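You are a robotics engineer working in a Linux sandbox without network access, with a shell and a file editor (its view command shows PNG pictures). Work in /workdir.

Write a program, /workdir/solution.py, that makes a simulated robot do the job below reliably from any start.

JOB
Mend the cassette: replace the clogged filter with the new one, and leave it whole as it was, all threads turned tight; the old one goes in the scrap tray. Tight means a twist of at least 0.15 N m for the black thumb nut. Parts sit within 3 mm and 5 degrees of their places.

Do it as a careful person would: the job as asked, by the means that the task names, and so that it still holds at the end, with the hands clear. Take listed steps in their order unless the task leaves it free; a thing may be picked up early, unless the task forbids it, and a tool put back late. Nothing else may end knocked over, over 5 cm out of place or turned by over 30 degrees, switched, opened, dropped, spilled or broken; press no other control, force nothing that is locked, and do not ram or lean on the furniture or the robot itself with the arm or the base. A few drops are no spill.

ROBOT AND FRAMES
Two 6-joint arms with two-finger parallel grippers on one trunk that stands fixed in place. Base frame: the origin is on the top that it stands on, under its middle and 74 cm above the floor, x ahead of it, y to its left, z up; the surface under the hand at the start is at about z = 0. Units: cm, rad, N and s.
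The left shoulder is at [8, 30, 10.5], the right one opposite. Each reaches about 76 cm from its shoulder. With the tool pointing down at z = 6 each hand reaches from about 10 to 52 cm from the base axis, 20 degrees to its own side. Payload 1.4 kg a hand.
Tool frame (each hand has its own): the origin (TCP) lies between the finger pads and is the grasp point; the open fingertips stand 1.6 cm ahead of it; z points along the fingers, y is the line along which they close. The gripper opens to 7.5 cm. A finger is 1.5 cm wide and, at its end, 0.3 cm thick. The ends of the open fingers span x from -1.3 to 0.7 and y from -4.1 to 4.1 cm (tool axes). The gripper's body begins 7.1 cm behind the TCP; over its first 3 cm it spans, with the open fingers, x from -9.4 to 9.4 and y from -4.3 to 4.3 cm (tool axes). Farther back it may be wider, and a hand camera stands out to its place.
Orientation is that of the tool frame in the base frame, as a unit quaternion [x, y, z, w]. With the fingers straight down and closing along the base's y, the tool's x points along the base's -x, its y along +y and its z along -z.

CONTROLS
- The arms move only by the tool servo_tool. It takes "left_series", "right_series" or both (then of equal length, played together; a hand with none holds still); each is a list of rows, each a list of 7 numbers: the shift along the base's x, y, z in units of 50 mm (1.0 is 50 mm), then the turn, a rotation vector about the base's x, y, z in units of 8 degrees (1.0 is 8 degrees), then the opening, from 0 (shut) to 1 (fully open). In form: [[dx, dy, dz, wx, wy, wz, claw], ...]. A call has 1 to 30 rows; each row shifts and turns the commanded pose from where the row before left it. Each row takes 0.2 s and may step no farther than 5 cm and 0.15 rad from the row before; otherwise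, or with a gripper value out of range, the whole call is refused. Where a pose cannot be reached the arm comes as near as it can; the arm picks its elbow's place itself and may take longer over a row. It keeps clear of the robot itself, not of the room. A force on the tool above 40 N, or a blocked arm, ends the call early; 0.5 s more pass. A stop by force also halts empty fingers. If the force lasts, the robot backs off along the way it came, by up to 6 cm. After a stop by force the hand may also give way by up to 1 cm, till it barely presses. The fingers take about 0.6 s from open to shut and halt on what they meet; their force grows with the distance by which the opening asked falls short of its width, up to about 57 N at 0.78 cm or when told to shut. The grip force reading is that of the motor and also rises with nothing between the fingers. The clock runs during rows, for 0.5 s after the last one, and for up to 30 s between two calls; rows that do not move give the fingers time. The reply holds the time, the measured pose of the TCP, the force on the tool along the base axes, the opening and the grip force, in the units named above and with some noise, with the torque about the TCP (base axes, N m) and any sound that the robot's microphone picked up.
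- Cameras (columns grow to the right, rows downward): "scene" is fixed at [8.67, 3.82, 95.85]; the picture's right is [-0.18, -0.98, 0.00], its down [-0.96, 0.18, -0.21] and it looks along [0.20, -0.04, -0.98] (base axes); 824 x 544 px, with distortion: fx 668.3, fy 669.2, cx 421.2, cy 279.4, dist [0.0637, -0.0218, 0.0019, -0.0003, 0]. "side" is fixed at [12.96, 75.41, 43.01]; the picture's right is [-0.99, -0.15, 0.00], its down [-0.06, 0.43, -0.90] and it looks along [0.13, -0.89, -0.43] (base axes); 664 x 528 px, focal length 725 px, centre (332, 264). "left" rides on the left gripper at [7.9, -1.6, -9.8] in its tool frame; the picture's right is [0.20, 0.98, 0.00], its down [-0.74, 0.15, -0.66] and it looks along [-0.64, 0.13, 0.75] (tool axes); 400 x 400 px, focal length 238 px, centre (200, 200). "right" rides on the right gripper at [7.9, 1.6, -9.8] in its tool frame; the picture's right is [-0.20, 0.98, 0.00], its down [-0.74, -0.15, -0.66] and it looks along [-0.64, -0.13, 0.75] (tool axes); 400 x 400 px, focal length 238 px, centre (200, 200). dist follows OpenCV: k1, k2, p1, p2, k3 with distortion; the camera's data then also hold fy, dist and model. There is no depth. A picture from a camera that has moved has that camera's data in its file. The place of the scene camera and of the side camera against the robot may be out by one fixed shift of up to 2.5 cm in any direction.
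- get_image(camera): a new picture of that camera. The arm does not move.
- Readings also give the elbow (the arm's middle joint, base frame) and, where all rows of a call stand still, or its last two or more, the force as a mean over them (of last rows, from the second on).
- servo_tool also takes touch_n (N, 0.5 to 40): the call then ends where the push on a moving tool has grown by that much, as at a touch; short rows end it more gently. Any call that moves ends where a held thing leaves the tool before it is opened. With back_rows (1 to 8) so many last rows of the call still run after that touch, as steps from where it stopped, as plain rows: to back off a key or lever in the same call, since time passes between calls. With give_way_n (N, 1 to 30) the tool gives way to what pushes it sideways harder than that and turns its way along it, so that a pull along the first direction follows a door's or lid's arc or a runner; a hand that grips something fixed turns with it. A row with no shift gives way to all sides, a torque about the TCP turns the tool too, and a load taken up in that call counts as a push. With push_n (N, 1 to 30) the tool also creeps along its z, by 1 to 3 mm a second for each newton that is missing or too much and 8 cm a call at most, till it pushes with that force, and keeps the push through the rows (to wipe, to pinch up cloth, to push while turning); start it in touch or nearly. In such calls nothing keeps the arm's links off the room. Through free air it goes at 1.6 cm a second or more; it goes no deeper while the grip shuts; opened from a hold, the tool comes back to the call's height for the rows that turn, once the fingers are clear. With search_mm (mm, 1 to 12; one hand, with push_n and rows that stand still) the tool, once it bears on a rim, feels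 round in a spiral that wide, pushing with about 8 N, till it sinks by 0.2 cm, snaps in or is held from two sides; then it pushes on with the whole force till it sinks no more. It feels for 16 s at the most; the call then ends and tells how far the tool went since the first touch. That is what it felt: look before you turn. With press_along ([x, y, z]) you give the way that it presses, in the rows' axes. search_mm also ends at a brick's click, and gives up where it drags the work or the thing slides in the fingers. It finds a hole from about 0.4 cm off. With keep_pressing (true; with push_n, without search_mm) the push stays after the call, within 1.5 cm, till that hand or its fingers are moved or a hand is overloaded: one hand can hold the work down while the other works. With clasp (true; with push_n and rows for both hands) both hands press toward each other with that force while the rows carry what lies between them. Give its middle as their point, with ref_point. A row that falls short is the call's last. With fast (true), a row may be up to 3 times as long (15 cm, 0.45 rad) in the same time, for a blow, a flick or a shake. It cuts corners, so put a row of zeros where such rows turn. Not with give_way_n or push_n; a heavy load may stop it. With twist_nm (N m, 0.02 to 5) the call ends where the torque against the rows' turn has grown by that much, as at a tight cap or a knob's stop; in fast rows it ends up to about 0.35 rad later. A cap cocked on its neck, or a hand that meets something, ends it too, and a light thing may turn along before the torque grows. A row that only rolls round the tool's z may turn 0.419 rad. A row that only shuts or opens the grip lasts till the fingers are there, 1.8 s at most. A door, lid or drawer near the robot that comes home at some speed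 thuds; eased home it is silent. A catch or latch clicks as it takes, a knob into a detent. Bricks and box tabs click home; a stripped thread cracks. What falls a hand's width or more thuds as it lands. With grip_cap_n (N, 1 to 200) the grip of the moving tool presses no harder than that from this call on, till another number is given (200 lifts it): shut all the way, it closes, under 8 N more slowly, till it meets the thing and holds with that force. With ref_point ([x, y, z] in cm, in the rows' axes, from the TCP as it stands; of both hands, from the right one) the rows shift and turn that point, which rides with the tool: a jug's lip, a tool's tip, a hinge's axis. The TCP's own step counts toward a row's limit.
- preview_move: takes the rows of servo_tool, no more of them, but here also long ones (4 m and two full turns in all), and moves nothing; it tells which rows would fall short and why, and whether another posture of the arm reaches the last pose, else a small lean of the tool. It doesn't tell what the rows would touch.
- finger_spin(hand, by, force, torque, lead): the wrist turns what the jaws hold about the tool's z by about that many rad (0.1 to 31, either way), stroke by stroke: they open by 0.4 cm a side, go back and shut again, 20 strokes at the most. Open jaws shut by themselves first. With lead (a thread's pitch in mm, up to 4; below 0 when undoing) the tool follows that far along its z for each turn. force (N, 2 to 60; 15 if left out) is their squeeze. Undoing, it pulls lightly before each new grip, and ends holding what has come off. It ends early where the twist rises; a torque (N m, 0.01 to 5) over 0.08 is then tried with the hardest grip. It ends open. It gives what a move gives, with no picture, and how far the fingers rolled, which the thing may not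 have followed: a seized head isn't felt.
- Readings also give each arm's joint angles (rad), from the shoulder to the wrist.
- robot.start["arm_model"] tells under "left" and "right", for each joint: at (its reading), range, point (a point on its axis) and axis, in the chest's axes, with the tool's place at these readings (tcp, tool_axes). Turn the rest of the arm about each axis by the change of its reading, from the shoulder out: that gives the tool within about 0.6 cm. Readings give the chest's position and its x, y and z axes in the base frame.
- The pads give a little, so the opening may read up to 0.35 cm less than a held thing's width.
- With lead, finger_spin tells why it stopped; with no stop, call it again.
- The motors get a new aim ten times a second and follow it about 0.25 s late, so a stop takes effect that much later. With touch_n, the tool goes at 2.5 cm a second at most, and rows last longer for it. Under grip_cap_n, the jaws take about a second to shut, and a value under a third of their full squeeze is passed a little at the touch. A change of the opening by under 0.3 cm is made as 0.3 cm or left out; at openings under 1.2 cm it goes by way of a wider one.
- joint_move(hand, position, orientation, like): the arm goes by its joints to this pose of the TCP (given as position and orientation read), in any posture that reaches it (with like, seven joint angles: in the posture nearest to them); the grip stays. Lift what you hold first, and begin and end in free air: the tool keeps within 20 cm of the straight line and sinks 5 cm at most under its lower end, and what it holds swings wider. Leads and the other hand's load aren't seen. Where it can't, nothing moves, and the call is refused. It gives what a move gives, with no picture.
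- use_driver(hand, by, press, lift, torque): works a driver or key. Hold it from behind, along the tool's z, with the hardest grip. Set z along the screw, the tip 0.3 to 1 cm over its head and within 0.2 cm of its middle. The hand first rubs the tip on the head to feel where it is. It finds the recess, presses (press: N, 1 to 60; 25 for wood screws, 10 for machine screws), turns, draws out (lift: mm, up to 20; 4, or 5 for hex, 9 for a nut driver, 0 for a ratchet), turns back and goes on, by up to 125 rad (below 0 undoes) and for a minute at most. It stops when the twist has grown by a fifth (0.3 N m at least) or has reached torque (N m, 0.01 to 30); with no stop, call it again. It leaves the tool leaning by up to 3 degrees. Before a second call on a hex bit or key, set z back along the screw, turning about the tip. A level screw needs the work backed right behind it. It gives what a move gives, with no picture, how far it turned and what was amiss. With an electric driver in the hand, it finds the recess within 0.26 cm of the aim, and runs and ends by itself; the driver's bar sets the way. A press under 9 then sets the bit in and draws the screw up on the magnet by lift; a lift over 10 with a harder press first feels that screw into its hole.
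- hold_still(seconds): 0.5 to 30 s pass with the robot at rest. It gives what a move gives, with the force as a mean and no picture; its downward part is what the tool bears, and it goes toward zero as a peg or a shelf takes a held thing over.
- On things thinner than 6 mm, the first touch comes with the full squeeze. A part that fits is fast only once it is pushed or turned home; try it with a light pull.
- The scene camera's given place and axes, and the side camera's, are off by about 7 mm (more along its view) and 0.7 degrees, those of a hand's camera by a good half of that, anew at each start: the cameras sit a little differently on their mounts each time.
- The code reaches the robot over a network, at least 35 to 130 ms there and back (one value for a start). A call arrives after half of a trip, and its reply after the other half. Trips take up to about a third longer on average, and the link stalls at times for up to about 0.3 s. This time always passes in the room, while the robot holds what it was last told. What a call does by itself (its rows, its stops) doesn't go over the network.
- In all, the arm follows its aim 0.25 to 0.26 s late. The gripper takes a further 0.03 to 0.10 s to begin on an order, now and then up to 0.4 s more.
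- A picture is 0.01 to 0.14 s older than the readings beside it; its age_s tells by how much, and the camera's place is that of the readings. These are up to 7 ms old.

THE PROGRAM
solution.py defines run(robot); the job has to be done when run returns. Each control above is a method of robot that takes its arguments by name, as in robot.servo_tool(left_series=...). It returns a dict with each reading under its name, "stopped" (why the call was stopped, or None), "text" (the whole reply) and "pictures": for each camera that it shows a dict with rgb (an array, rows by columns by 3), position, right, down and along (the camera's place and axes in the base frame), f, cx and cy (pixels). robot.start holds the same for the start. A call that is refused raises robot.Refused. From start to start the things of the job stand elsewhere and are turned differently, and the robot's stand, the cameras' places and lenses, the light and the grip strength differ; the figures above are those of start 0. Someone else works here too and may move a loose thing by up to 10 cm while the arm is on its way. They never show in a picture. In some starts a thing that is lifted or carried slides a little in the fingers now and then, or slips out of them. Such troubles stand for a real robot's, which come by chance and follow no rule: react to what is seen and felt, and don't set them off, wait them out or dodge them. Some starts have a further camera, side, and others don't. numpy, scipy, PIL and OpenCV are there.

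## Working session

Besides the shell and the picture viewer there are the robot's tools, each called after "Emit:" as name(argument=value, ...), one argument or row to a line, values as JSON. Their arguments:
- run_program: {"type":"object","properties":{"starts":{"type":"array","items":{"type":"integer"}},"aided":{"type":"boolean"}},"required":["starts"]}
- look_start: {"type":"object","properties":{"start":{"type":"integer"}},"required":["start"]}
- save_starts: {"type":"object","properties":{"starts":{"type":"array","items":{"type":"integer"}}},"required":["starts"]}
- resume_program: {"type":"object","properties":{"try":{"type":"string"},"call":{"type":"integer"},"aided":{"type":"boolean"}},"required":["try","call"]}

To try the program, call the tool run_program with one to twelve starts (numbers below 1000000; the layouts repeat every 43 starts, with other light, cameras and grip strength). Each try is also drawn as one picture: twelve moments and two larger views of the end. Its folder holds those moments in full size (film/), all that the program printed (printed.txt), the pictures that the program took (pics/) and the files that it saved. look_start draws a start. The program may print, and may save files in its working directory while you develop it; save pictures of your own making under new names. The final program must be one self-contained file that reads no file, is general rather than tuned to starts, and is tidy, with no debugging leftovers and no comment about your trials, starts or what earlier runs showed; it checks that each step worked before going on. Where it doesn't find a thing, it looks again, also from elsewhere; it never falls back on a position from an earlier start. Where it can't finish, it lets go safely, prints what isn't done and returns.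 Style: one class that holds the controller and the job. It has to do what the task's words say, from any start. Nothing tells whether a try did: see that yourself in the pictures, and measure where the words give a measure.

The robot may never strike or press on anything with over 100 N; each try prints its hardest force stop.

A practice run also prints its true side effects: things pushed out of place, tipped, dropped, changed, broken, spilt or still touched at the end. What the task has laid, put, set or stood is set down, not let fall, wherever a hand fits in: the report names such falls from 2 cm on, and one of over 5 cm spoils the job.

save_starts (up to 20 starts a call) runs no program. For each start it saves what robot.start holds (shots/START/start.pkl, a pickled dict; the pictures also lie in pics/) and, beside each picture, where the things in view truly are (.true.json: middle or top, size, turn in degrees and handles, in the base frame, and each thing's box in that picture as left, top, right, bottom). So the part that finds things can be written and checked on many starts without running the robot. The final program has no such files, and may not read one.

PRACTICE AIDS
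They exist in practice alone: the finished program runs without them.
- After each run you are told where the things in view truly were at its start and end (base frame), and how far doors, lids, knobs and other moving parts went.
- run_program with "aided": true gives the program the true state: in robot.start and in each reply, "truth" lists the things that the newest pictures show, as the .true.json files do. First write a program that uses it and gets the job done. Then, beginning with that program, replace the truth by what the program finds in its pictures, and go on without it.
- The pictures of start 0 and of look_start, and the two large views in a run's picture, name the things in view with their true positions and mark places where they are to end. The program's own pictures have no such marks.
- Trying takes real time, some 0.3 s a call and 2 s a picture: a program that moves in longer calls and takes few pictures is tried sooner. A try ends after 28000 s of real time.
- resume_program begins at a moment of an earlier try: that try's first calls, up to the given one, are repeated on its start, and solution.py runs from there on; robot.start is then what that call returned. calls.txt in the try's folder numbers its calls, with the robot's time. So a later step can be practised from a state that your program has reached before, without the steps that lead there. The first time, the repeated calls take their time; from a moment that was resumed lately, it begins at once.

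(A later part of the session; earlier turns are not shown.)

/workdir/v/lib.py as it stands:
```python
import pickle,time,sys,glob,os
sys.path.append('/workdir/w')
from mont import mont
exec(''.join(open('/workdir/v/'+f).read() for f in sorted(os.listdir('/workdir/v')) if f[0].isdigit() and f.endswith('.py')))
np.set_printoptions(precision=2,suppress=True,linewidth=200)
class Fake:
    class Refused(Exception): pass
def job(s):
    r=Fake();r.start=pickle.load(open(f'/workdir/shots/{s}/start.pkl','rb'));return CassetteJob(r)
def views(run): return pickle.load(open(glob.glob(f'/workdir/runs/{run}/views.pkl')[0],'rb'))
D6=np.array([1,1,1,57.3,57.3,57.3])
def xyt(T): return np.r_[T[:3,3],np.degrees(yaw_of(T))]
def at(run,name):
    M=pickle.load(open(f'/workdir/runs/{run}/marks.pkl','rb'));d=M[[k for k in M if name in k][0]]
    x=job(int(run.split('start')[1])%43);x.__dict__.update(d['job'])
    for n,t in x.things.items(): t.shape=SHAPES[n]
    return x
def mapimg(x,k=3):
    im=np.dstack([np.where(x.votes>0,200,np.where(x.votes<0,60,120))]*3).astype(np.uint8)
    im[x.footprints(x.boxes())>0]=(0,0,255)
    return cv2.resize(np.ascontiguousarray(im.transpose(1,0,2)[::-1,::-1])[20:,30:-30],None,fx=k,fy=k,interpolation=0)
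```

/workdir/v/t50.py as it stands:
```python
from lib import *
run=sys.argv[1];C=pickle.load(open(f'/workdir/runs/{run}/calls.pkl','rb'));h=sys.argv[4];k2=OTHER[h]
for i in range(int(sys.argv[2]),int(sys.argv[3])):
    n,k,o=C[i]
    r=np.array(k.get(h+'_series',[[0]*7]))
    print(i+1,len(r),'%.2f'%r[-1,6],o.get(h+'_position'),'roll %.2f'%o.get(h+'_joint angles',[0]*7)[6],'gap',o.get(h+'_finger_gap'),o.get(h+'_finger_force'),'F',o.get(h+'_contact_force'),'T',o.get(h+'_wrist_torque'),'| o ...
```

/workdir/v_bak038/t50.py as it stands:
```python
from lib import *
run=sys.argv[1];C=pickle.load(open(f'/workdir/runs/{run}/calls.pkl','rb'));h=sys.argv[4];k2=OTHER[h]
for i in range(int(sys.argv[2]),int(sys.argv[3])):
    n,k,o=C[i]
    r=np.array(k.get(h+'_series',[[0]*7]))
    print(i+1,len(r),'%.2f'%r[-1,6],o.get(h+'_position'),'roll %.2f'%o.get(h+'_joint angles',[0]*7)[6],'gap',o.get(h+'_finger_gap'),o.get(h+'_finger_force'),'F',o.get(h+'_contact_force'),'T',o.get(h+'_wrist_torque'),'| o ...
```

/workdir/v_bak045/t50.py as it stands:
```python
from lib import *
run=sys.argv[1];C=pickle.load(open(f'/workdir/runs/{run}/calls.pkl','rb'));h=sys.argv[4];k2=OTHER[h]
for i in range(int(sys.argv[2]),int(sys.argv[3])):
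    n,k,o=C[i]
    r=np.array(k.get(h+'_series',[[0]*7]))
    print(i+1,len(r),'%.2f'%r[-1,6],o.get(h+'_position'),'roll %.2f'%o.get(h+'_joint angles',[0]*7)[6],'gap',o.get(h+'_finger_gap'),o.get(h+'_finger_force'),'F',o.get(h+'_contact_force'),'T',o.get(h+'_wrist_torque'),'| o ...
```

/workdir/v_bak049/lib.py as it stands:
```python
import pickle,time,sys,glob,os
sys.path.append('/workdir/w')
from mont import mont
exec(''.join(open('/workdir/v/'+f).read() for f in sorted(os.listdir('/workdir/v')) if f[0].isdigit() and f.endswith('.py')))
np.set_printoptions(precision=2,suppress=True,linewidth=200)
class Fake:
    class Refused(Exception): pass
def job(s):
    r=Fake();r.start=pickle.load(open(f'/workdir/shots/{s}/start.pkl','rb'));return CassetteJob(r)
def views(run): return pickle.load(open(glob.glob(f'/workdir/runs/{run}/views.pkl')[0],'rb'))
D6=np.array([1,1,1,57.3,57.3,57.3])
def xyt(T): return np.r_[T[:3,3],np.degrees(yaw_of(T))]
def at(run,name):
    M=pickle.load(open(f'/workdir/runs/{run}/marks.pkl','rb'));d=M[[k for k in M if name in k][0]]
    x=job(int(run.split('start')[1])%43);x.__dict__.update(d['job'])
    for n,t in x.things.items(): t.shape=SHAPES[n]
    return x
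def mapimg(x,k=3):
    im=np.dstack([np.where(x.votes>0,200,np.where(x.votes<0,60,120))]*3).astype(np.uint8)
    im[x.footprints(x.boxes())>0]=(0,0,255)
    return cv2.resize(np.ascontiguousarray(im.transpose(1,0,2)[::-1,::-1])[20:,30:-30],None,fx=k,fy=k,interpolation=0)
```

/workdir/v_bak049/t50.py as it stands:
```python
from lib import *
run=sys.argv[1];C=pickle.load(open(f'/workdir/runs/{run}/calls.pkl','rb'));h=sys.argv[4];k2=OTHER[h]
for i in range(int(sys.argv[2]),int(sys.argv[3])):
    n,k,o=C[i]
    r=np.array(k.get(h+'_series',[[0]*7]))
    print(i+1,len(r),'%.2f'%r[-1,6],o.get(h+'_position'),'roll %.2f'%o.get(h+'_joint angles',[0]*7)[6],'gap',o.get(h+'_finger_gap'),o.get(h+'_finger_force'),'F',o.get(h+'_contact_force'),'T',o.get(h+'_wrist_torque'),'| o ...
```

```bash
cd /workdir/runs; grep -v "learn\|locate\|settle\|recognise" 051*/dbg.txt | cut -c1-150 | tail -n +51 | grep -v "   grasp [0-9]"; cd ../v; python3 t50.py 051_start106 66 74 left | cut -c1-120; grep -n "MARK take off the grille" -B30 ../runs/049_start106/dbg.txt | grep -E "set_down|grasp (l|r)"
```

```text
   take screen .. .. @ 422 875.60
    grasp left [11.67 15.45  1.53 60.54] 5.60 20 @ 425 879.80
   !! 431 890.20 {'left hand out of reach, approached as far as the arm can': "row 2 (row 2: the arm would meet the robot's body; short by 0.4 cm and 
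   !! 432 891.20 {'left hand out of reach, approached as far as the arm can': "row 2 (row 2: the arm would meet the robot's body; short by 0.3 cm and 
   !! 434 894.40 {'left hand out of reach, approached as far as the arm can': "row 2 (row 2: the arm would meet the robot's body; short by 0.4 cm and 
     descend left [11.67 15.45  1.83 60.54] 0.40 -> 0.96
PRINT Trying again: the left hand did not get its grip.
park screen @ 438 899.90
 parking_place screen .. .. 2.40 .. -> None
 take screen .. @ 438 899.90
plan_drag ['left', '[ 11.67  15.45   2.33 150.54]', '[ 4.37 -2.47  0.  ]'] [-0.02  0.01 -0.  ]
    truth [('casse', 18.4, -0.7, 2.8, -100.0, 0), ('dust ', 10.6, 15.5, 0.4, -119.0, 0), ('grill', 31.6, -7.1, 0.4, -106.0, 0)]
  drag_clear screen @ 438 899.90
   descend left [ 11.67  15.45   1.63 150.54] 0.40 -> 0.33
   find screen left @ 450 924.50
    truth [('casse', 18.4, -0.7, 2.8, -100.0, 0), ('dust ', 13.9, 13.5, 0.4, -118.0, 0), ('grill', 31.6, -7.1, 0.4, -106.0, 0)]
  park screen @ 456 935.90
   parking_place screen .. .. 1.20 .. -> [  14.     14.      0.   -118.66]
   take screen .. .. @ 456 935.90
    grasp left [  16.     15.5     1.53 -118.63] 5.60 20 @ 460 948.40
     descend left [  16.     15.5     1.83 -118.63] 0.40 -> -0.05
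     descend left [  16.     15.5     1.3  -118.63] -> 0.21
   set_down left [  14.     14.      0.   -118.66] @ 475 976.60
    descend left [  15.12   15.98    1.41 -118.57] 0.40 -> 0.12
  grasp left [  15.18   16.07    1.6  -118.65] 5.60 20 @ 489 1000.80
   descend left [  15.18   16.07    1.9  -118.65] 0.40 -> 0.01
   descend left [  15.18   16.07    1.3  -118.65] -> 0.27
 set_down left [32.52 -7.31  0.8  73.63] @ 503 1031.50
  descend left [31.83 -9.63  2.24 72.99] 0.40 -> 0.30
    truth [('casse', 18.4, -0.7, 2.8, -100.0, 0), ('dust ', 31.7, -6.9, 1.2, 74.0, 0), ('grill', 31.6, -7.1, 0.4, -106.0, 0)]
MARK take off the screen call 512 t 1048.80 cpu 35.00 09:18:14
ALL DONE
67 6 0.88 [17.2, 20.18, 3.81] roll -1.04 gap 6.64 0.0 F [-1.4, -0.6, -2.5] T [-0.08, -0.09, 0.0] | other [24.27, -37.41,
68 5 0.88 [17.27, 20.22, 8.87] roll -1.04 gap 6.64 0.0 F [0.1, -0.2, -2.2] T [-0.08, -0.07, -0.06] | other [24.27, -37.4
69 2 1.00 [17.25, 20.21, 8.88] roll -1.04 gap 7.52 0.0 F [-0.4, 1.6, -2.2] T [-0.06, -0.07, -0.02] | other [24.27, -37.4
70 2 1.00 [17.26, 20.2, 8.89] roll -1.04 gap 7.52 0.1 F [-0.8, 0.6, -3.6] T [-0.12, -0.07, -0.01] | other [24.27, -37.41
71 30 1.00 [13.59, 20.64, 8.92] roll -0.15 gap 7.52 0.1 F [1.7, -1.7, 1.1] T [-0.03, -0.08, -0.07] | other [24.27, -37.4
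72 2 1.00 [13.58, 20.66, 8.91] roll -0.15 gap 7.52 0.0 F [-0.4, -1.5, 1.2] T [-0.05, -0.08, -0.04] | other [24.26, -37.4
73 22 1.00 [13.58, 20.66, 8.91] roll -0.15 gap 7.52 0.0 F [0.8, -1.8, 1.0] T [-0.01, -0.1, -0.04] | other [24.26, -37.41
74 2 1.00 [13.57, 20.67, 8.9] roll -0.15 gap 7.52 0.0 F [1.1, -1.7, 0.6] T [0.01, -0.06, -0.07] | other [24.26, -37.41, 
117- set_down right [ 23.   -43.     0.    -9.48] @ 300 614.00
128-  grasp right [  19.51   -0.97    5.3  -100.71] 5.60 20 @ 312 634.90
134- set_down right [31.   -7.    0.   79.31] @ 324 654.50
```

```bash
cd /workdir/v; wc -l *.py | tail -40; cat 0head.py 1geom.py 2shape.py 3arm.py
```

```text
    21 t42.py
    22 t43.py
    14 t44.py
    13 t45.py
    13 t46.py
    16 t47.py
    18 t48.py
    39 t5.py
     6 t50.py
    13 t51.py
    10 t52.py
     8 t53.py
    20 t6.py
    12 t7.py
    10 t8.py
    16 t9.py
     0 x0.py
    21 x1.py
    17 x10.py
     6 x11.py
    14 x12.py
    19 x13.py
    22 x14.py
    12 x15.py
    19 x16.py
    16 x17.py
    22 x18.py
    15 x19.py
    16 x2.py
    11 x20.py
     6 x21.py
    15 x22.py
    17 x3.py
    28 x4.py
    23 x5.py
    21 x6.py
    18 x7.py
     9 x8.py
     6 x9.py
  4235 total
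"""Replace the clogged filter of the cassette and screw the cassette together again.

Lengths are in cm and angles in rad. Poses are 4x4 matrices in the base frame. The hand cameras
do all the finding; every look also refines a model of how the arm differs from its readings.
"""
import re
from contextlib import suppress
from itertools import count, islice, product
from types import SimpleNamespace

import cv2
import numpy as np
from scipy.ndimage import map_coordinates

HANDS = ("left", "right")
SIDE = {"left": 1, "right": -1}
OTHER = {"left": "right", "right": "left"}
JOINTS = [0, 1, 3, 4, 5, 6]
CARRY = 8.8                 # height of the TCP at which the hand clears everything
CLEAR = 7.0                 # height at which the lowest corner of a load does
STEADY_REACH = 42.5         # up to this distance from its base an arm can place things finely
TIP = 1.55                  # from the TCP to the fingertips
WRIST = (-4.4, 0, -16.6, 1)  # where the last two joint axes meet, in the tool frame
LEVEL_JOINTS = np.array([[1, 0, 0, 0, 0, 0], [0, 1, 0, -1, 0, 0], [0, 0, 1, -1, 0, 0]]).T  # motions that keep the tilt
FRICTION = np.radians([.25, .68, .5, .45, .47, .45])  # by how much a joint trails its command
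STUD, STUD_TOP, PITCH = 10.0, 5.6, .1  # the studs' distance from the cassette's middle, height and thread
SEATS = {"frame": 0.0, "clogged filter": 1.1, "new filter": 1.1, "screen": 2.7, "grille": 3.5, "nut": 4.3}
THREAD = 39.0               # the turn of a nut from tight to free
TIGHT = .45                 # the twist (N m) to which a nut is turned; the wrist's friction is up to .15 of it
NUT_GRIP = 6.15             # height of the TCP at a tight nut
GRIP = 20                   # the force (N) with which parts are carried
CELL = .5                   # of the map of the table
MAP_X, MAP_Y = np.arange(0, 60, CELL), np.arange(-85, 85, CELL)

# Errors of an arm: base shift and tilt, joint offsets, sag, backlash, camera shift and tilt.
ERROR_MEAN = np.r_[0, 0, -.25, np.radians([0, -.9, 0, 0, 0, 0, 0, 0, .3, -.1, 1, .85]),
                   np.radians([-.16, -.03, .02, -.06, -.07, -.05]), 0, .05, 0, 0, 0, 0]
ERROR_SPREAD = np.r_[.6, .6, .3, np.radians([.4, .5, 1, 1, 1, 2.5, 2.5, 2.5]),
                     np.radians([.3] * 4 + [.02] * 6), .03, .05, .04, np.radians([.1] * 3)]
ERRORS = len(ERROR_MEAN)


class Trouble(Exception):
    """A step did not work."""


# ---------------------------------------------------------------- geometry

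def rotation(vector):
    return cv2.Rodrigues(np.asarray(vector, float))[0]


def pose(position=(0, 0, 0), turn=(0, 0, 0)):
    """A pose from a position and a rotation vector or matrix."""
    out = np.eye(4)
    out[:3, :3] = turn if np.ndim(turn) == 2 else rotation(turn)
    out[:3, 3] = position
    return out


def inverse(a):
    return pose(-a[:3, :3].T @ a[:3, 3], a[:3, :3].T)


def apply(a, points):
    return np.asarray(points) @ a[:3, :3].T + a[:3, 3]


def turn_of(a):
    return cv2.Rodrigues(np.ascontiguousarray(a[:3, :3]))[0].ravel() if np.trace(a[:3, :3]) < 2.99 \
        else np.array([a[2, 1] - a[1, 2], a[0, 2] - a[2, 0], a[1, 0] - a[0, 1]]) / 2


def difference(a, b):
    """The shift and the turn, in base axes, that take pose b to pose a."""
    return np.r_[a[:3, 3] - b[:3, 3], turn_of(a[:3, :3] @ b[:3, :3].T)]


def wrap(angle, period=2 * np.pi):
    return (angle + period / 2) % period - period / 2


def distance(a, b):
    """How far the ends of a long part move from one x, y and yaw to another."""
    return np.linalg.norm([*(a[:2] - b[:2]), 10 * wrap(a[2] - b[2])])


def between(a, b, steps):
    """Rows of x, y and yaw that lead straight from one such row to another."""
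    return np.linspace(a, (*b[:2], a[2] + wrap(b[2] - a[2])), steps)


def yaw_of(a):
    return np.arctan2(a[1, 0], a[0, 0])


def flat(x, y, yaw, z=0.0):
    return pose((x, y, z), (0, 0, yaw))


def down(x, y, z, heading):
    """Fingers straight down; the hand's camera looks along the heading."""
    return flat(x, y, heading, z) @ np.diag([-1.0, 1, -1, 1])


def raised(a, height):
    return pose((0, 0, height)) @ a


def at_height(a, z):
    return raised(a, z - a[2, 3])


def project(picture, points):
    """Pixels of points that are given in the camera's frame."""
    return points[..., :2] / np.maximum(points[..., 2:], .1) * picture["f"] + [picture["cx"] - .5, picture["cy"] - .5]


def corners(size):
    return np.array([(x, y, z) for x in (-.5, .5) for y in (-.5, .5) for z in (0, 1)]) * size


# ---------------------------------------------------------------- what the things look like
# An edge point is a row: x, y, z where it faces away from the camera, z where it faces the camera (NaN if
# shading makes it unclear there), outward normal (2), and +1 if the thing's own colour channel is brighter inside than outside.

def rectangle(length, width, top, bottom=None, sign=1, step=.5, margin=.5, at=(0, 0)):
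    rows = []
    for span, reach, along, across in ((length, width, (1, 0), (0, 1)), (width, length, (0, 1), (1, 0))):
        count = int(np.floor((span - 2 * margin) / step)) + 1
        for t in (np.arange(count) - (count - 1) / 2) * step:
            for normal in (np.array(across), -np.array(across)):
                place = np.multiply(along, t) + normal * reach / 2 + at
                rows.append([*place, top, top if bottom is None else bottom, *normal, sign])
    return rows


def circle(radius, top, bottom, sign, count):
    angles = np.arange(count) * 2 * np.pi / count
    return [[radius * c, radius * s, top, bottom, c, s, sign] for c, s in zip(np.cos(angles), np.sin(angles))]


def shape(size, channel, contrast, *edges, floor=-255, vague=0):
    """The channel weighs red, green and blue, and all below the floor is alike in it.

    The contrast is that of a clear edge in that channel; the edges are known to within vague (cm).
    """
    return SimpleNamespace(size=size, channel=np.array(channel, np.float32), contrast=contrast,
                           edges=np.vstack(edges), floor=floor, vague=vague)


SLOT = 1.3  # from one slot of the grille to the next
RED, GREEN, BLUE = np.eye(3)
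FILTER = shape((16.8, 5, 1.6), GREEN, 15, rectangle(16.8, 5, 1.6), rectangle(16.3, 4.5, 1.6, sign=-1))
NUT = shape((2.6, 2.6, 1.4), BLUE, 15, circle(1.28, 1.33, .47, -1, 48))
SHAPES = {
    "grille": shape((22.8, 5.6, .8), RED, 25, rectangle(22.8, 5.6, .8, np.nan),
                    *(rectangle(.9, 4.2, .8, None, -1, .7, .3, (i * SLOT, 0)) for i in range(-6, 7))),
    "screen": shape((22.8, 5.6, .8), (0, -1, 1), 8, rectangle(22.8, 5.6, .8, np.nan),
                    *(rectangle(8.15, 4.55, .8, None, -1, .4, at=(x, 0)) for x in (-4.29, 4.29))),
    "frame": shape((22.8, 6, 2.7), RED, 12,
                   *(rectangle(2.87, 5.55, 2.7, None, 1, .3, .35, (x, 0)) for x in (-9.9, 9.9)),
                   *(rectangle(3, .41, 2.1, at=(x, y)) for x in (-6.9, 6.9) for y in (-2.76, 2.76)),
                   *(rectangle(9, .41, 1, at=(0, y)) for y in (-2.76, 2.76))),
    "tray": shape((21.5, 10, 2.8), (1, -1.6, 0), 15, rectangle(21.5, 10, 2.8, margin=1), floor=0, vague=.3),
    "clogged filter": FILTER, "new filter": FILTER, "left nut": NUT, "right nut": NUT,
}
# Where the next slot would end beyond either end of the grille's row: an edge there gives away a fit that is off by whole slots.
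NO_SLOT = np.array([(end * (7 * SLOT + .45), y, .8, .8, end, 0, -1) for end in (-1, 1) for y in np.linspace(-1.75, 1.75, 6)])

# Straight outlines of the open fingers as the left camera sees them: from, to, side, points.
FINGER_LINES = np.array([
    [.70, -2.43, -5.22, .69, -.68, -1.01, -1, 14], [.66, -.65, -.5, .65, -.36, 1.15, -1, 5],
    [.66, -.22, 1.56, .64, -.08, 1.54, -1, 2], [-.76, .04, 1.07, -6.16, -.3, -4.88, -1, 18],
    [-5.07, .2, -3.69, -.81, -.04, 1.08, 1, 14], [-.45, -.01, 1.45, .3, 0, 1.53, 1, 3],
    [.64, .08, 1.54, .66, .22, 1.56, 1, 2], [.67, .34, 1.15, .66, .77, -1.15, 1, 7],
    [.67, .92, -1.54, .68, 2.23, -4.69, 1, 12], [.59, 2.39, -4.95, .56, 2.44, -6.7, 1, 8],
    [.07, -2.5, -7.05, .05, -.37, -7.05, 0, 8]])
FINGER_HULL = np.array([(x, y, 1.65) for x in (.75, -.7) for y in (-.15, .35)] + [(.75, 1, -1.4)]
                       + [(x, y, z) for x in (.75, -6.4) for y in (-.5, 2.6) for z in (-5, -7.2)])
BODY_HULL = np.array([(x, y, z) for x in (-8, 3) for y in (-6, 6) for z in (-7, -18)])
HAND_BALLS = np.array([(-4.4, 0, -10, 5.5), (2, 0, -10, 4.3), (8.6, 0, -10.5, 3.3), (-4.4, 0, -16.6, 4.5)])  # x, y, z, radius
HAND_OUTLINE = np.array([(-9, -5, -8), (-9, 5, -8), (3, -6, -8), (3, 6, -8), (9.5, -2, -10), (9.5, 2, -10)])
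LEFT_CAMERA = pose((7.865, -1.627, -9.766), rotation(turn_of(np.array(
    [[.2026, -.7385, -.6431], [.9793, .1531, .1327], [0, -.6566, .7542]]))))


def shade(rgb, shape):
    """The picture in a shape's own colour channel."""
    return np.maximum(rgb @ shape.channel, shape.floor)


def chroma(rgb):
    """The colour without its brightness: green and blue against red."""
    logs = np.log(cv2.GaussianBlur(rgb.astype(np.float32), (0, 0), 1.5) + 4)
    return logs[..., 1:] - logs[..., :1]


def hide(mask, picture, points):
    """Marks the hull of points (camera frame) in a mask."""
    hull = cv2.convexHull(np.clip(project(picture, points), -3000, 3000).astype(np.int32))
    cv2.fillConvexPoly(mask, hull, 1)
    cv2.polylines(mask, [hull], True, 1, 3)


def find_edges(image, picture, points, tangents, outward, reach):
    """Looks across each expected edge (camera frame) for the steepest fall in brightness.

    Returns the pixels, their normals, how far along them the edge lies, and its strength.
    """
    pixels = project(picture, points)
    along = project(picture, points + .01 * tangents) - pixels
    along /= np.linalg.norm(along, axis=1)[:, None] + 1e-12
    normals = along[:, ::-1] * (-1, 1)
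    normals *= np.sign(((project(picture, points + .01 * outward) - pixels) * normals).sum(1))[:, None]
    steps = np.arange(-reach - 1, reach + 1.01, .25)
    samples = pixels[:, None, None] + normals[:, None, None] * steps[:, None, None] + along[:, None, None] * np.c_[[-1, 0, 1]]
    profile = map_coordinates(image, [samples[..., 1], samples[..., 0]], order=1, mode="nearest").mean(2)
    fall, steps = profile[:, :-4] - profile[:, 4:], steps[2:-2]
    best = (fall * np.exp(-.5 * (steps / reach) ** 2))[:, 2:-2].argmax(1) + 2
    before, peak, after = (fall[np.arange(len(best)), best + k] for k in (-2, 0, 2))
    offsets = steps[best] + .5 * np.clip(.5 * (before - after) / np.minimum(before - 2 * peak + after, -1e-6), -1, 1)
    return pixels, normals, offsets, peak


def fit_edges(image, picture, hidden, contrast, edges_at, guess, spread, reaches, start=None):
    """Fits a pose (camera frame) to edges in an image, given a guess with a 6x6 covariance.

    edges_at(eye) gives points, tangents and normals towards the dark, all in the thing's frame.
    """
    change, weight = np.zeros(7), np.zeros((7, 7))
    weight[:6, :6], weight[6, 6] = np.linalg.inv(spread), 4.0
    if start is not None:
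        change[:6] = difference(inverse(guess) @ start, np.eye(4))
    for reach in reaches:
        now = guess @ pose(change[:3], change[3:6])
        points, tangents, outward = edges_at(inverse(now)[:3, 3])
        pixels, normals, offsets, strength = find_edges(
            image, picture, apply(now, points), tangents @ now[:3, :3].T, outward @ now[:3, :3].T, reach)
        cells = np.clip(np.rint(pixels), 0, np.array(hidden.shape[::-1]) - 1).astype(int)
        shown = ~hidden[cells[:, 1], cells[:, 0]]
        targets = (pixels * normals).sum(1) + offsets
        for _ in range(4):
            now = guess @ pose(change[:3], change[3:6])
            seen = apply(now, points)
            depth = np.maximum(seen[:, 2:], .1)
            misses = targets - (project(picture, seen) * normals).sum(1) - change[6]
            slope = picture["f"] * np.c_[normals, -(normals * seen[:, :2]).sum(1)[:, None] / depth] / depth @ now[:3, :3]
            jacobian = np.c_[slope, np.cross(points, slope), np.ones(len(points))]
            trust = shown * np.clip(strength / contrast - .2, 0, 1) / (1 + (misses / (.3 * reach)) ** 2) ** 2 / (.25 * reach) ** 2
            information = jacobian.T @ (jacobian * trust[:, None]) + weight
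            change += np.linalg.solve(information, jacobian.T @ (trust * misses) - weight @ change)
    matched = shown & (np.abs(misses) < .9) & (strength > .3 * contrast)
    return SimpleNamespace(pose=guess @ pose(change[:3], change[3:6]), change=change[:6], shown=shown, matched=matched,
                           spread=np.linalg.inv(information)[:6, :6], share=matched.sum() / max(shown.sum(), 1),
                           clarity=(matched * np.minimum(strength / (2 * contrast), 1)).sum() / max(shown.sum(), 1),
                           surprise=change[:6] @ weight[:6, :6] @ change[:6])


def outline(edges, eye):
    """Points, tangents and normals towards the dark of a thing's edges as seen from the eye."""
    facing = ((eye[:2] - edges[:, :2]) * edges[:, 4:6]).sum(1) > 0
    heights = np.where(facing, edges[:, 3], edges[:, 2])
    edges, heights = edges[np.isfinite(heights)], heights[np.isfinite(heights)]
    return (np.c_[edges[:, :2], heights], np.c_[-edges[:, 5], edges[:, 4], 0 * heights],
            np.c_[edges[:, 4:6] * edges[:, 6:], 0 * heights])


def camera_on_hand(picture, hand):
    """Measures where a hand's camera sits in the tool frame, from a picture of the open fingers."""
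    blue = picture["rgb"][:, ::SIDE[hand], 2].astype(np.float32)
    points, tangents = [], []
    for line in FINGER_LINES:
        for t in np.linspace(0, 1, int(line[7])):
            points.append(line[:3] * (1 - t) + line[3:6] * t + (0, 3.75 * line[6], 0))
            tangents.append((line[3:6] - line[:3]) / np.linalg.norm(line[3:6] - line[:3]))
    points, tangents = apply(inverse(LEFT_CAMERA), points), np.array(tangents) @ LEFT_CAMERA[:3, :3]
    outward = np.cross(points, tangents)
    normals = outward[:, :2] / np.linalg.norm(outward[:, :2], axis=1)[:, None]
    rise = np.dstack(np.gradient(cv2.GaussianBlur(np.log(blue + 10), (0, 0), 1.5))[::-1])
    shifts = np.mgrid[-.8:.81:.08, -.8:.81:.08, -1.5:1.51:.15].reshape(3, -1).T
    cells = np.clip(np.rint(project(picture, points + shifts[:, None])), 0, len(blue) - 1).astype(int)
    scores = np.clip(-(rise[cells[..., 1], cells[..., 0]] * normals).sum(2), -.03, .08).sum(1)
< truncated lines 325-345 >
...     self.lost = None  # a thing that has been dropped and not yet seen again
        self.votes = np.zeros((len(MAP_Y), len(MAP_X)))  # above 0 where the table is bare but for those
        # One estimate holds the errors of both arms and, of every thing, x, y and yaw (its slot) and
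        # the height, roll and pitch by which it is off its level if it has fallen (its tilt).
        self.state = np.r_[ERROR_MEAN, ERROR_MEAN, np.zeros(6 * len(SHAPES))]
        self.doubt = np.diag(np.r_[ERROR_SPREAD, ERROR_SPREAD, np.zeros(6 * len(SHAPES))] ** 2)
        self.take_reading(robot.start)

    # ------------------------------------------------------------ the arms

    def new_arm(self, hand, index):
        model, picture = self.reading["arm_model"][hand], self.reading["pictures"][hand]
        chest = pose(self.reading["chest position"], np.array(self.reading["chest axes"]).T)
        axes = np.array(model["axis"])[JOINTS] @ chest[:3, :3].T
        tool = pose(model["tcp"], rotation(turn_of(np.array(model["tool_axes"]).T)))
        at = np.array(model["at"])[JOINTS]
        return SimpleNamespace(
            at=at, q=at, limits=np.array(model["range"])[JOINTS], points=apply(chest, model["point"])[JOINTS],
            axes=axes / np.linalg.norm(axes, axis=1)[:, None], tool=chest @ tool,
            errors=slice(index * ERRORS, (index + 1) * ERRORS), slack=np.zeros(6), lag=np.zeros(6),
            lens=picture, camera=camera_on_hand(picture, hand)[0], gap=7.5, held=None, grasp=None,
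            resting=False, clamping=False, table_colour=None, bound=abs(model["point"][0][1]) + 15.5)

    def chain(self, hand, q):
        """The tool's pose as the readings give it at these joint angles, and its Jacobian."""
        arm, frame, points, axes = self.arms[hand], np.eye(4), [], []
        for point, axis, angle in zip(arm.points, arm.axes, q - arm.at):
            points.append(apply(frame, point))
            axes.append(frame[:3, :3] @ axis)
            turn = rotation(axis * angle)
            frame = frame @ pose(point - turn @ point, turn)
        tool = frame @ arm.tool
        return tool, np.c_[np.cross(axes, tool[:3, 3] - points), axes].T

    def tool(self, hand, q=None, slack=None, state=None):
        """Where the tool truly is."""
        arm = self.arms[hand]
        q = arm.q if q is None else q
        errors = (self.state if state is None else state)[arm.errors]
        sag = np.r_[0, errors[11:15], 0] * -self.chain(hand, q)[1][2] / 30
        play = errors[15:21] * (arm.slack if slack is None else slack)
        base = pose(arm.points[0] + errors[:3], (errors[3], errors[4], 0)) @ pose(-arm.points[0])
        return base @ self.chain(hand, q + errors[5:11] + sag + play)[0]

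    def eye(self, hand, q=None, slack=None, state=None):
        """Where the hand's camera truly is."""
        errors = (self.state if state is None else state)[self.arms[hand].errors]
        return self.tool(hand, q, slack, state) @ self.arms[hand].camera @ pose(errors[21:24], errors[24:27])

    def roll_for(self, hand, goal):
        """The roll joint's angle, roughly, for a pose with the fingers down."""
        x, y = (goal @ WRIST)[:2] - self.arms[hand].points[0, :2]
        return wrap(yaw_of(-goal) - np.arctan2(y, x))

    def joints_for(self, hand, goal, near=None, slack=np.zeros(6)):
        """Joint angles that truly put the tool at the goal, or None."""
        arm, roll = self.arms[hand], self.roll_for(hand, goal)
        x, y = (goal @ WRIST)[:2] - arm.points[0, :2]
        q = np.array([-np.arctan2(y, x) * SIDE[hand], .3, 1.7, 1.1, 1.57, roll * SIDE[hand]]) if near is None else near
        scale = np.repeat([1, 20], 3)
        for _ in range(14):
            miss = difference(goal, self.tool(hand, q, slack)) * scale
            if np.abs(miss).max() < .004:
                return q
            jacobian = self.chain(hand, q)[1] * scale[:, None]
            step = np.linalg.solve(jacobian.T @ jacobian + .2 * np.eye(6), jacobian.T @ miss)
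            q = q + step * min(1, .5 / np.abs(step).max())
        return None

    def joint_room(self, hand, goal):
        """How far (rad) the joints stay from their limits at the goal; below 0 it is out of reach."""
        q, limits = self.joints_for(hand, goal), self.arms[hand].limits
        return -1.0 if q is None else min((q - limits[:, 0]).min(), (limits[:, 1] - q).min())

    def balls(self, hand, tool):
        """Rows of x, y, z and radius that enclose a hand, its camera and the motor in front of its wrist."""
        wrist = (tool @ WRIST)[:3]
        outward = (wrist - self.arms[hand].points[0]) * (1, 1, 0)
        return np.vstack([np.c_[apply(tool, HAND_BALLS[:, :3]), HAND_BALLS[:, 3]],
                          [*wrist + 7.5 * outward / np.linalg.norm(outward), 3]])

    def room(self, hand, goal, load=()):
        """The joints' room at the goal; below 0 also if hand or load come too near the robot or past the table's side."""
        arm, other = self.arms[hand], OTHER[hand]
        wrist = (goal @ WRIST)[:2]
        outward = (wrist - arm.points[0, :2]) / np.linalg.norm(wrist - arm.points[0, :2])
        points = apply(goal, np.vstack([HAND_OUTLINE, *load]))[:, :2]
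        if max((points[:, 1] * SIDE[hand]).max(), (wrist + 4.5 * outward)[1] * SIDE[hand] + 5.5) > arm.bound:
            return -1.0
        points = np.vstack([points, wrist + 13 * outward])
        if np.linalg.norm(points, axis=1).min() < 8.5:
            return -1.0
        if (np.linalg.norm(points - arm.points[0, :2], axis=1).min() < 8.6 - .6 * goal[2, 3]
                or self.reaches(goal[:2, 3])[hand] < 15 - .25 * goal[2, 3]):
            return -1.0
        still = self.arms[other].clamping or self.arms[other].resting
        upper_arm = [(*self.arms[other].points[0, :2] + (2, 0), z, 4.5) for z in (10, 16, 22)]
        own = self.balls(hand, goal)[:, None]
        others = np.vstack([self.balls(other, self.tool(other) if still else self.rest_pose(other)), upper_arm])
        gap = (np.linalg.norm((own - others)[..., :3], axis=2) - (own + others)[..., 3]).min()
        return self.joint_room(hand, goal) if gap > (.8 if self.arms[other].clamping else 2) else -1.0

    def take_reading(self, reply):
        self.reading = reply
        for hand, arm in self.arms.items():
            q = np.array(reply[hand + "_joint angles"])[JOINTS]
            tool, jacobian = self.chain(hand, q)
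            jacobian = jacobian[:3]
            q = q + jacobian.T @ np.linalg.solve(jacobian @ jacobian.T + 900 * np.eye(3), reply[hand + "_position"] - tool[:3, 3])
            moved = q - arm.q
            arm.slack = np.clip(arm.slack + moved / .003, -1, 1)
            arm.q, arm.lag = q, arm.lag - moved
            offsets = np.arange(5, 11) + arm.errors.start
            self.doubt[offsets, offsets] += 1e-6 * np.abs(moved)

    def rows(self, hand, commands, stride=1):
        """The rows that command these joint angles, more than one where a step is too long."""
        arm, rows = self.arms[hand], []
        last = self.chain(hand, arm.q + arm.lag)[0]
        for q in commands:
            command = self.chain(hand, q)[0]
            step = difference(command, last)
            step[:3] = command[:3, 3].round(2) - last[:3, 3].round(2)
            parts = 1 + int(max(np.linalg.norm(step[:3]) / 4.5, np.linalg.norm(step[3:]) / .145) / stride)
            rows += [[*map(float, step[:3] / 5 / parts), *map(float, np.degrees(step[3:]) / 8 / parts), arm.gap / 7.5]] * parts
            last = command
        return rows

    def play(self, hand, commands, **options):
        """Commands joint angles. Returns why the arm was stopped, if it was."""
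        arm, rows = self.arms[hand], self.rows(hand, commands, 3 if options.get("fast") else 1)
        for i in range(0, len(rows), 30):
            self.take_reading(self.robot.servo_tool(**{hand + "_series": rows[i:i + 30]}, **options))
            cut_short = self.reading["stopped"] or any("out of reach" in key for key in self.reading)
            if cut_short:
                break
        arm.lag = np.zeros(6) if cut_short else commands[-1] - arm.q
        for side, other in self.arms.items():
            if other.held and self.reading[side + "_finger_gap"] < other.held.shape.size[1] - .8:
                self.lose(side)
        return self.reading["stopped"]

    def passable(self, hand, path):
        """Through how many of these joint angles the arm can go before it would meet the robot itself."""
        reply = self.robot.preview_move(**{hand + "_series": self.rows(hand, path, 99)})
        short = re.search(r"fall short: rows? (\d+)", reply["text"])
        return int(short.group(1)) - 1 if short else len(path)

    def follow(self, hand, path, **options):
        """Moves through joint angles and leads every joint by its friction."""
        arm, commands = self.arms[hand], []
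        before, lead = arm.q, arm.lag
        for q in path:
            push = np.clip((q - before) / .002, -1, 1)
            before, lead = q, np.clip(lead + 1.7 * FRICTION * push, -.85 * FRICTION, .85 * FRICTION)
            commands.append(q + lead)
        return self.play(hand, commands, **options)

    def wiggle(self, hand, path):
        """Moves through joint angles with a slight wiggle that frees the joints, and lets it die away."""
        pattern = FRICTION * (1, 1, -1, 1, 1, 1)
        strengths = [2.5] * len(path) + list(np.linspace(2.5, .8, 6)) + [0]
        return self.play(hand, [path[min(i, len(path) - 1)] + (-1) ** i * strength * pattern for i, strength in enumerate(strengths)])

    def set_gap(self, hand, gap, force=200):
        arm = self.arms[hand]
        arm.gap = float(gap)
        self.play(hand, [arm.q + arm.lag] * 2, grip_cap_n=force)
        return self.reading[hand + "_finger_gap"]

    def line(self, hand, goal, step=2.5):
        """Joint angles along which the wrist goes straight to the goal, but round the arm's base, and slows down there."""
        arm = self.arms[hand]
        if goal is None or self.joint_room(hand, goal) < -.02:
            raise Trouble(f"a place is out of the {hand} hand's reach")
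        end = self.joints_for(hand, goal)
        change = end - arm.q
        first, last = ((self.chain(hand, q)[0] @ WRIST)[:3] - arm.points[0] for q in (arm.q, end))
        nearest = min(22, np.hypot(*first[:2]), np.hypot(*last[:2]))
        steps = 1 + int(np.linalg.norm(last - first) / step + abs(change[5]) / .25 + abs(change[1:4].sum()) / .1)
        path, shares = [], np.cumsum([4] * (steps - 1) + [3, 2, 1])
        for t in shares / shares[-1]:
            q, aim = arm.q + t * change, first + t * (last - first)
            aim[:2] *= max(1, nearest / np.hypot(*aim[:2]))
            for _ in range(3):
                tool, jacobian = self.chain(hand, q)
                wrist = (tool @ WRIST)[:3]
                slope = (jacobian[:3] + np.cross(jacobian[3:].T, wrist - tool[:3, 3]).T) @ LEVEL_JOINTS
                q = q + LEVEL_JOINTS @ np.linalg.solve(slope, arm.points[0] + aim - wrist)
            path.append(q)
        return path

    def move(self, hand, goal, step=2.5):
        stop = self.follow(hand, self.line(hand, goal, step))
        if stop or np.linalg.norm((self.tool(hand) - goal)[:3, 3]) > 3.5:
            raise Trouble(f"the {hand} hand did not arrive ({stop or 'it lags behind'})")

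    def settle(self, hand, goal, within=.1):
        """Brings the tool exactly to a pose nearby, in free air. Returns how far off it stays."""
        arm, gain = self.arms[hand], 1.0
        for again in range(6):
            self.wiggle(hand, [arm.q + gain * (self.line(hand, goal)[-1] - arm.q)])
            miss = np.linalg.norm(difference(goal, self.tool(hand)) * (1, 1, .7, 4, 4, 8))
            if again and self.tool(hand)[2, 3] > goal[2, 3] + .55:
                raise Trouble(f"something is in the way of the {hand} hand")
            arm.lag, gain = np.zeros(6), .8
            if miss < within:
                break
        return miss

    def leaning(self, hand, goal, angle):
        """The pose with the fingers leaning away from the arm's base, which lengthens its reach."""
        x, y = goal[:2, 3] - self.arms[hand].points[0, :2]
        return pose(goal[:3, 3], rotation(np.array([y, -x, 0]) * angle / np.hypot(x, y)) @ goal[:3, :3])

    def aloft(self, hand, goal):
        """The pose, raised as far as a load that hangs low or askew needs it."""
        arm = self.arms[hand]
        lowest = apply(goal @ arm.grasp, corners(arm.held.shape.size))[:, 2].min() if arm.held else CLEAR
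        return raised(goal, max(CLEAR - lowest, 0))

    def overhead(self, hand, goal, spacious=False):
        """A reachable pose at carrying height over a pose; if spacious, also where a long load has room to turn."""
        x, y, z = goal[:3, 3]
        if spacious:
            x = np.clip(x, 23.5, 35)
        for angle in np.arange(0, .4, .04):
            height = max(z, CARRY + (9 * angle if self.arms[hand].held else 0))
            stop = self.aloft(hand, self.leaning(hand, pose((x, y, height), goal[:3, :3]), angle))
            if self.joint_room(hand, stop) > .06:
                return stop
        return None

    def rise(self, hand, straight):
        """Lifts the tool to carrying height, the first so many cm slowly and straight up if it can."""
        top = raised(self.tool(hand), straight)
        if self.joint_room(hand, top) > .02:
            self.move(hand, top, .6)
            self.move(hand, self.overhead(hand, top))
        else:
            self.move(hand, self.overhead(hand, top), .6)

    def travel(self, hand, goal):
        """Goes up, across and down to a pose, with the other arm out of the way."""
        arm, other = self.arms[hand], self.arms[OTHER[hand]]
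        if not (other.resting or other.clamping):
            self.rest(OTHER[hand])
        arm.resting = False
        self.cross(hand, goal)

    def cross(self, hand, goal):
        here, held = self.tool(hand), self.arms[hand].held
        if np.linalg.norm(difference(goal, here) * (1, 1, 0, 0, 0, 10)) > .7:
            spacious = bool(held) and held.shape.size[0] > 5
            for stop in (self.overhead(hand, here), self.overhead(hand, here, spacious),
                         self.overhead(hand, goal, spacious), self.overhead(hand, goal)):
                if stop is not None and all(np.linalg.norm(difference(stop, other) * (1, 1, 1, 0, 0, 10)) > .6
                                            for other in (goal, self.tool(hand))):
                    self.move(hand, stop)
        self.move(hand, goal)

    def rest_pose(self, hand):
        arm = self.arms[hand]
        x, z = (29, CARRY) if arm.held else (25, 12)
        return self.aloft(hand, down(x, SIDE[hand] * min(arm.bound - 9, 38), z, 0))

    def rest(self, hand):
        if not self.arms[hand].resting:
            self.cross(hand, self.rest_pose(hand))
            self.arms[hand].resting = True
```

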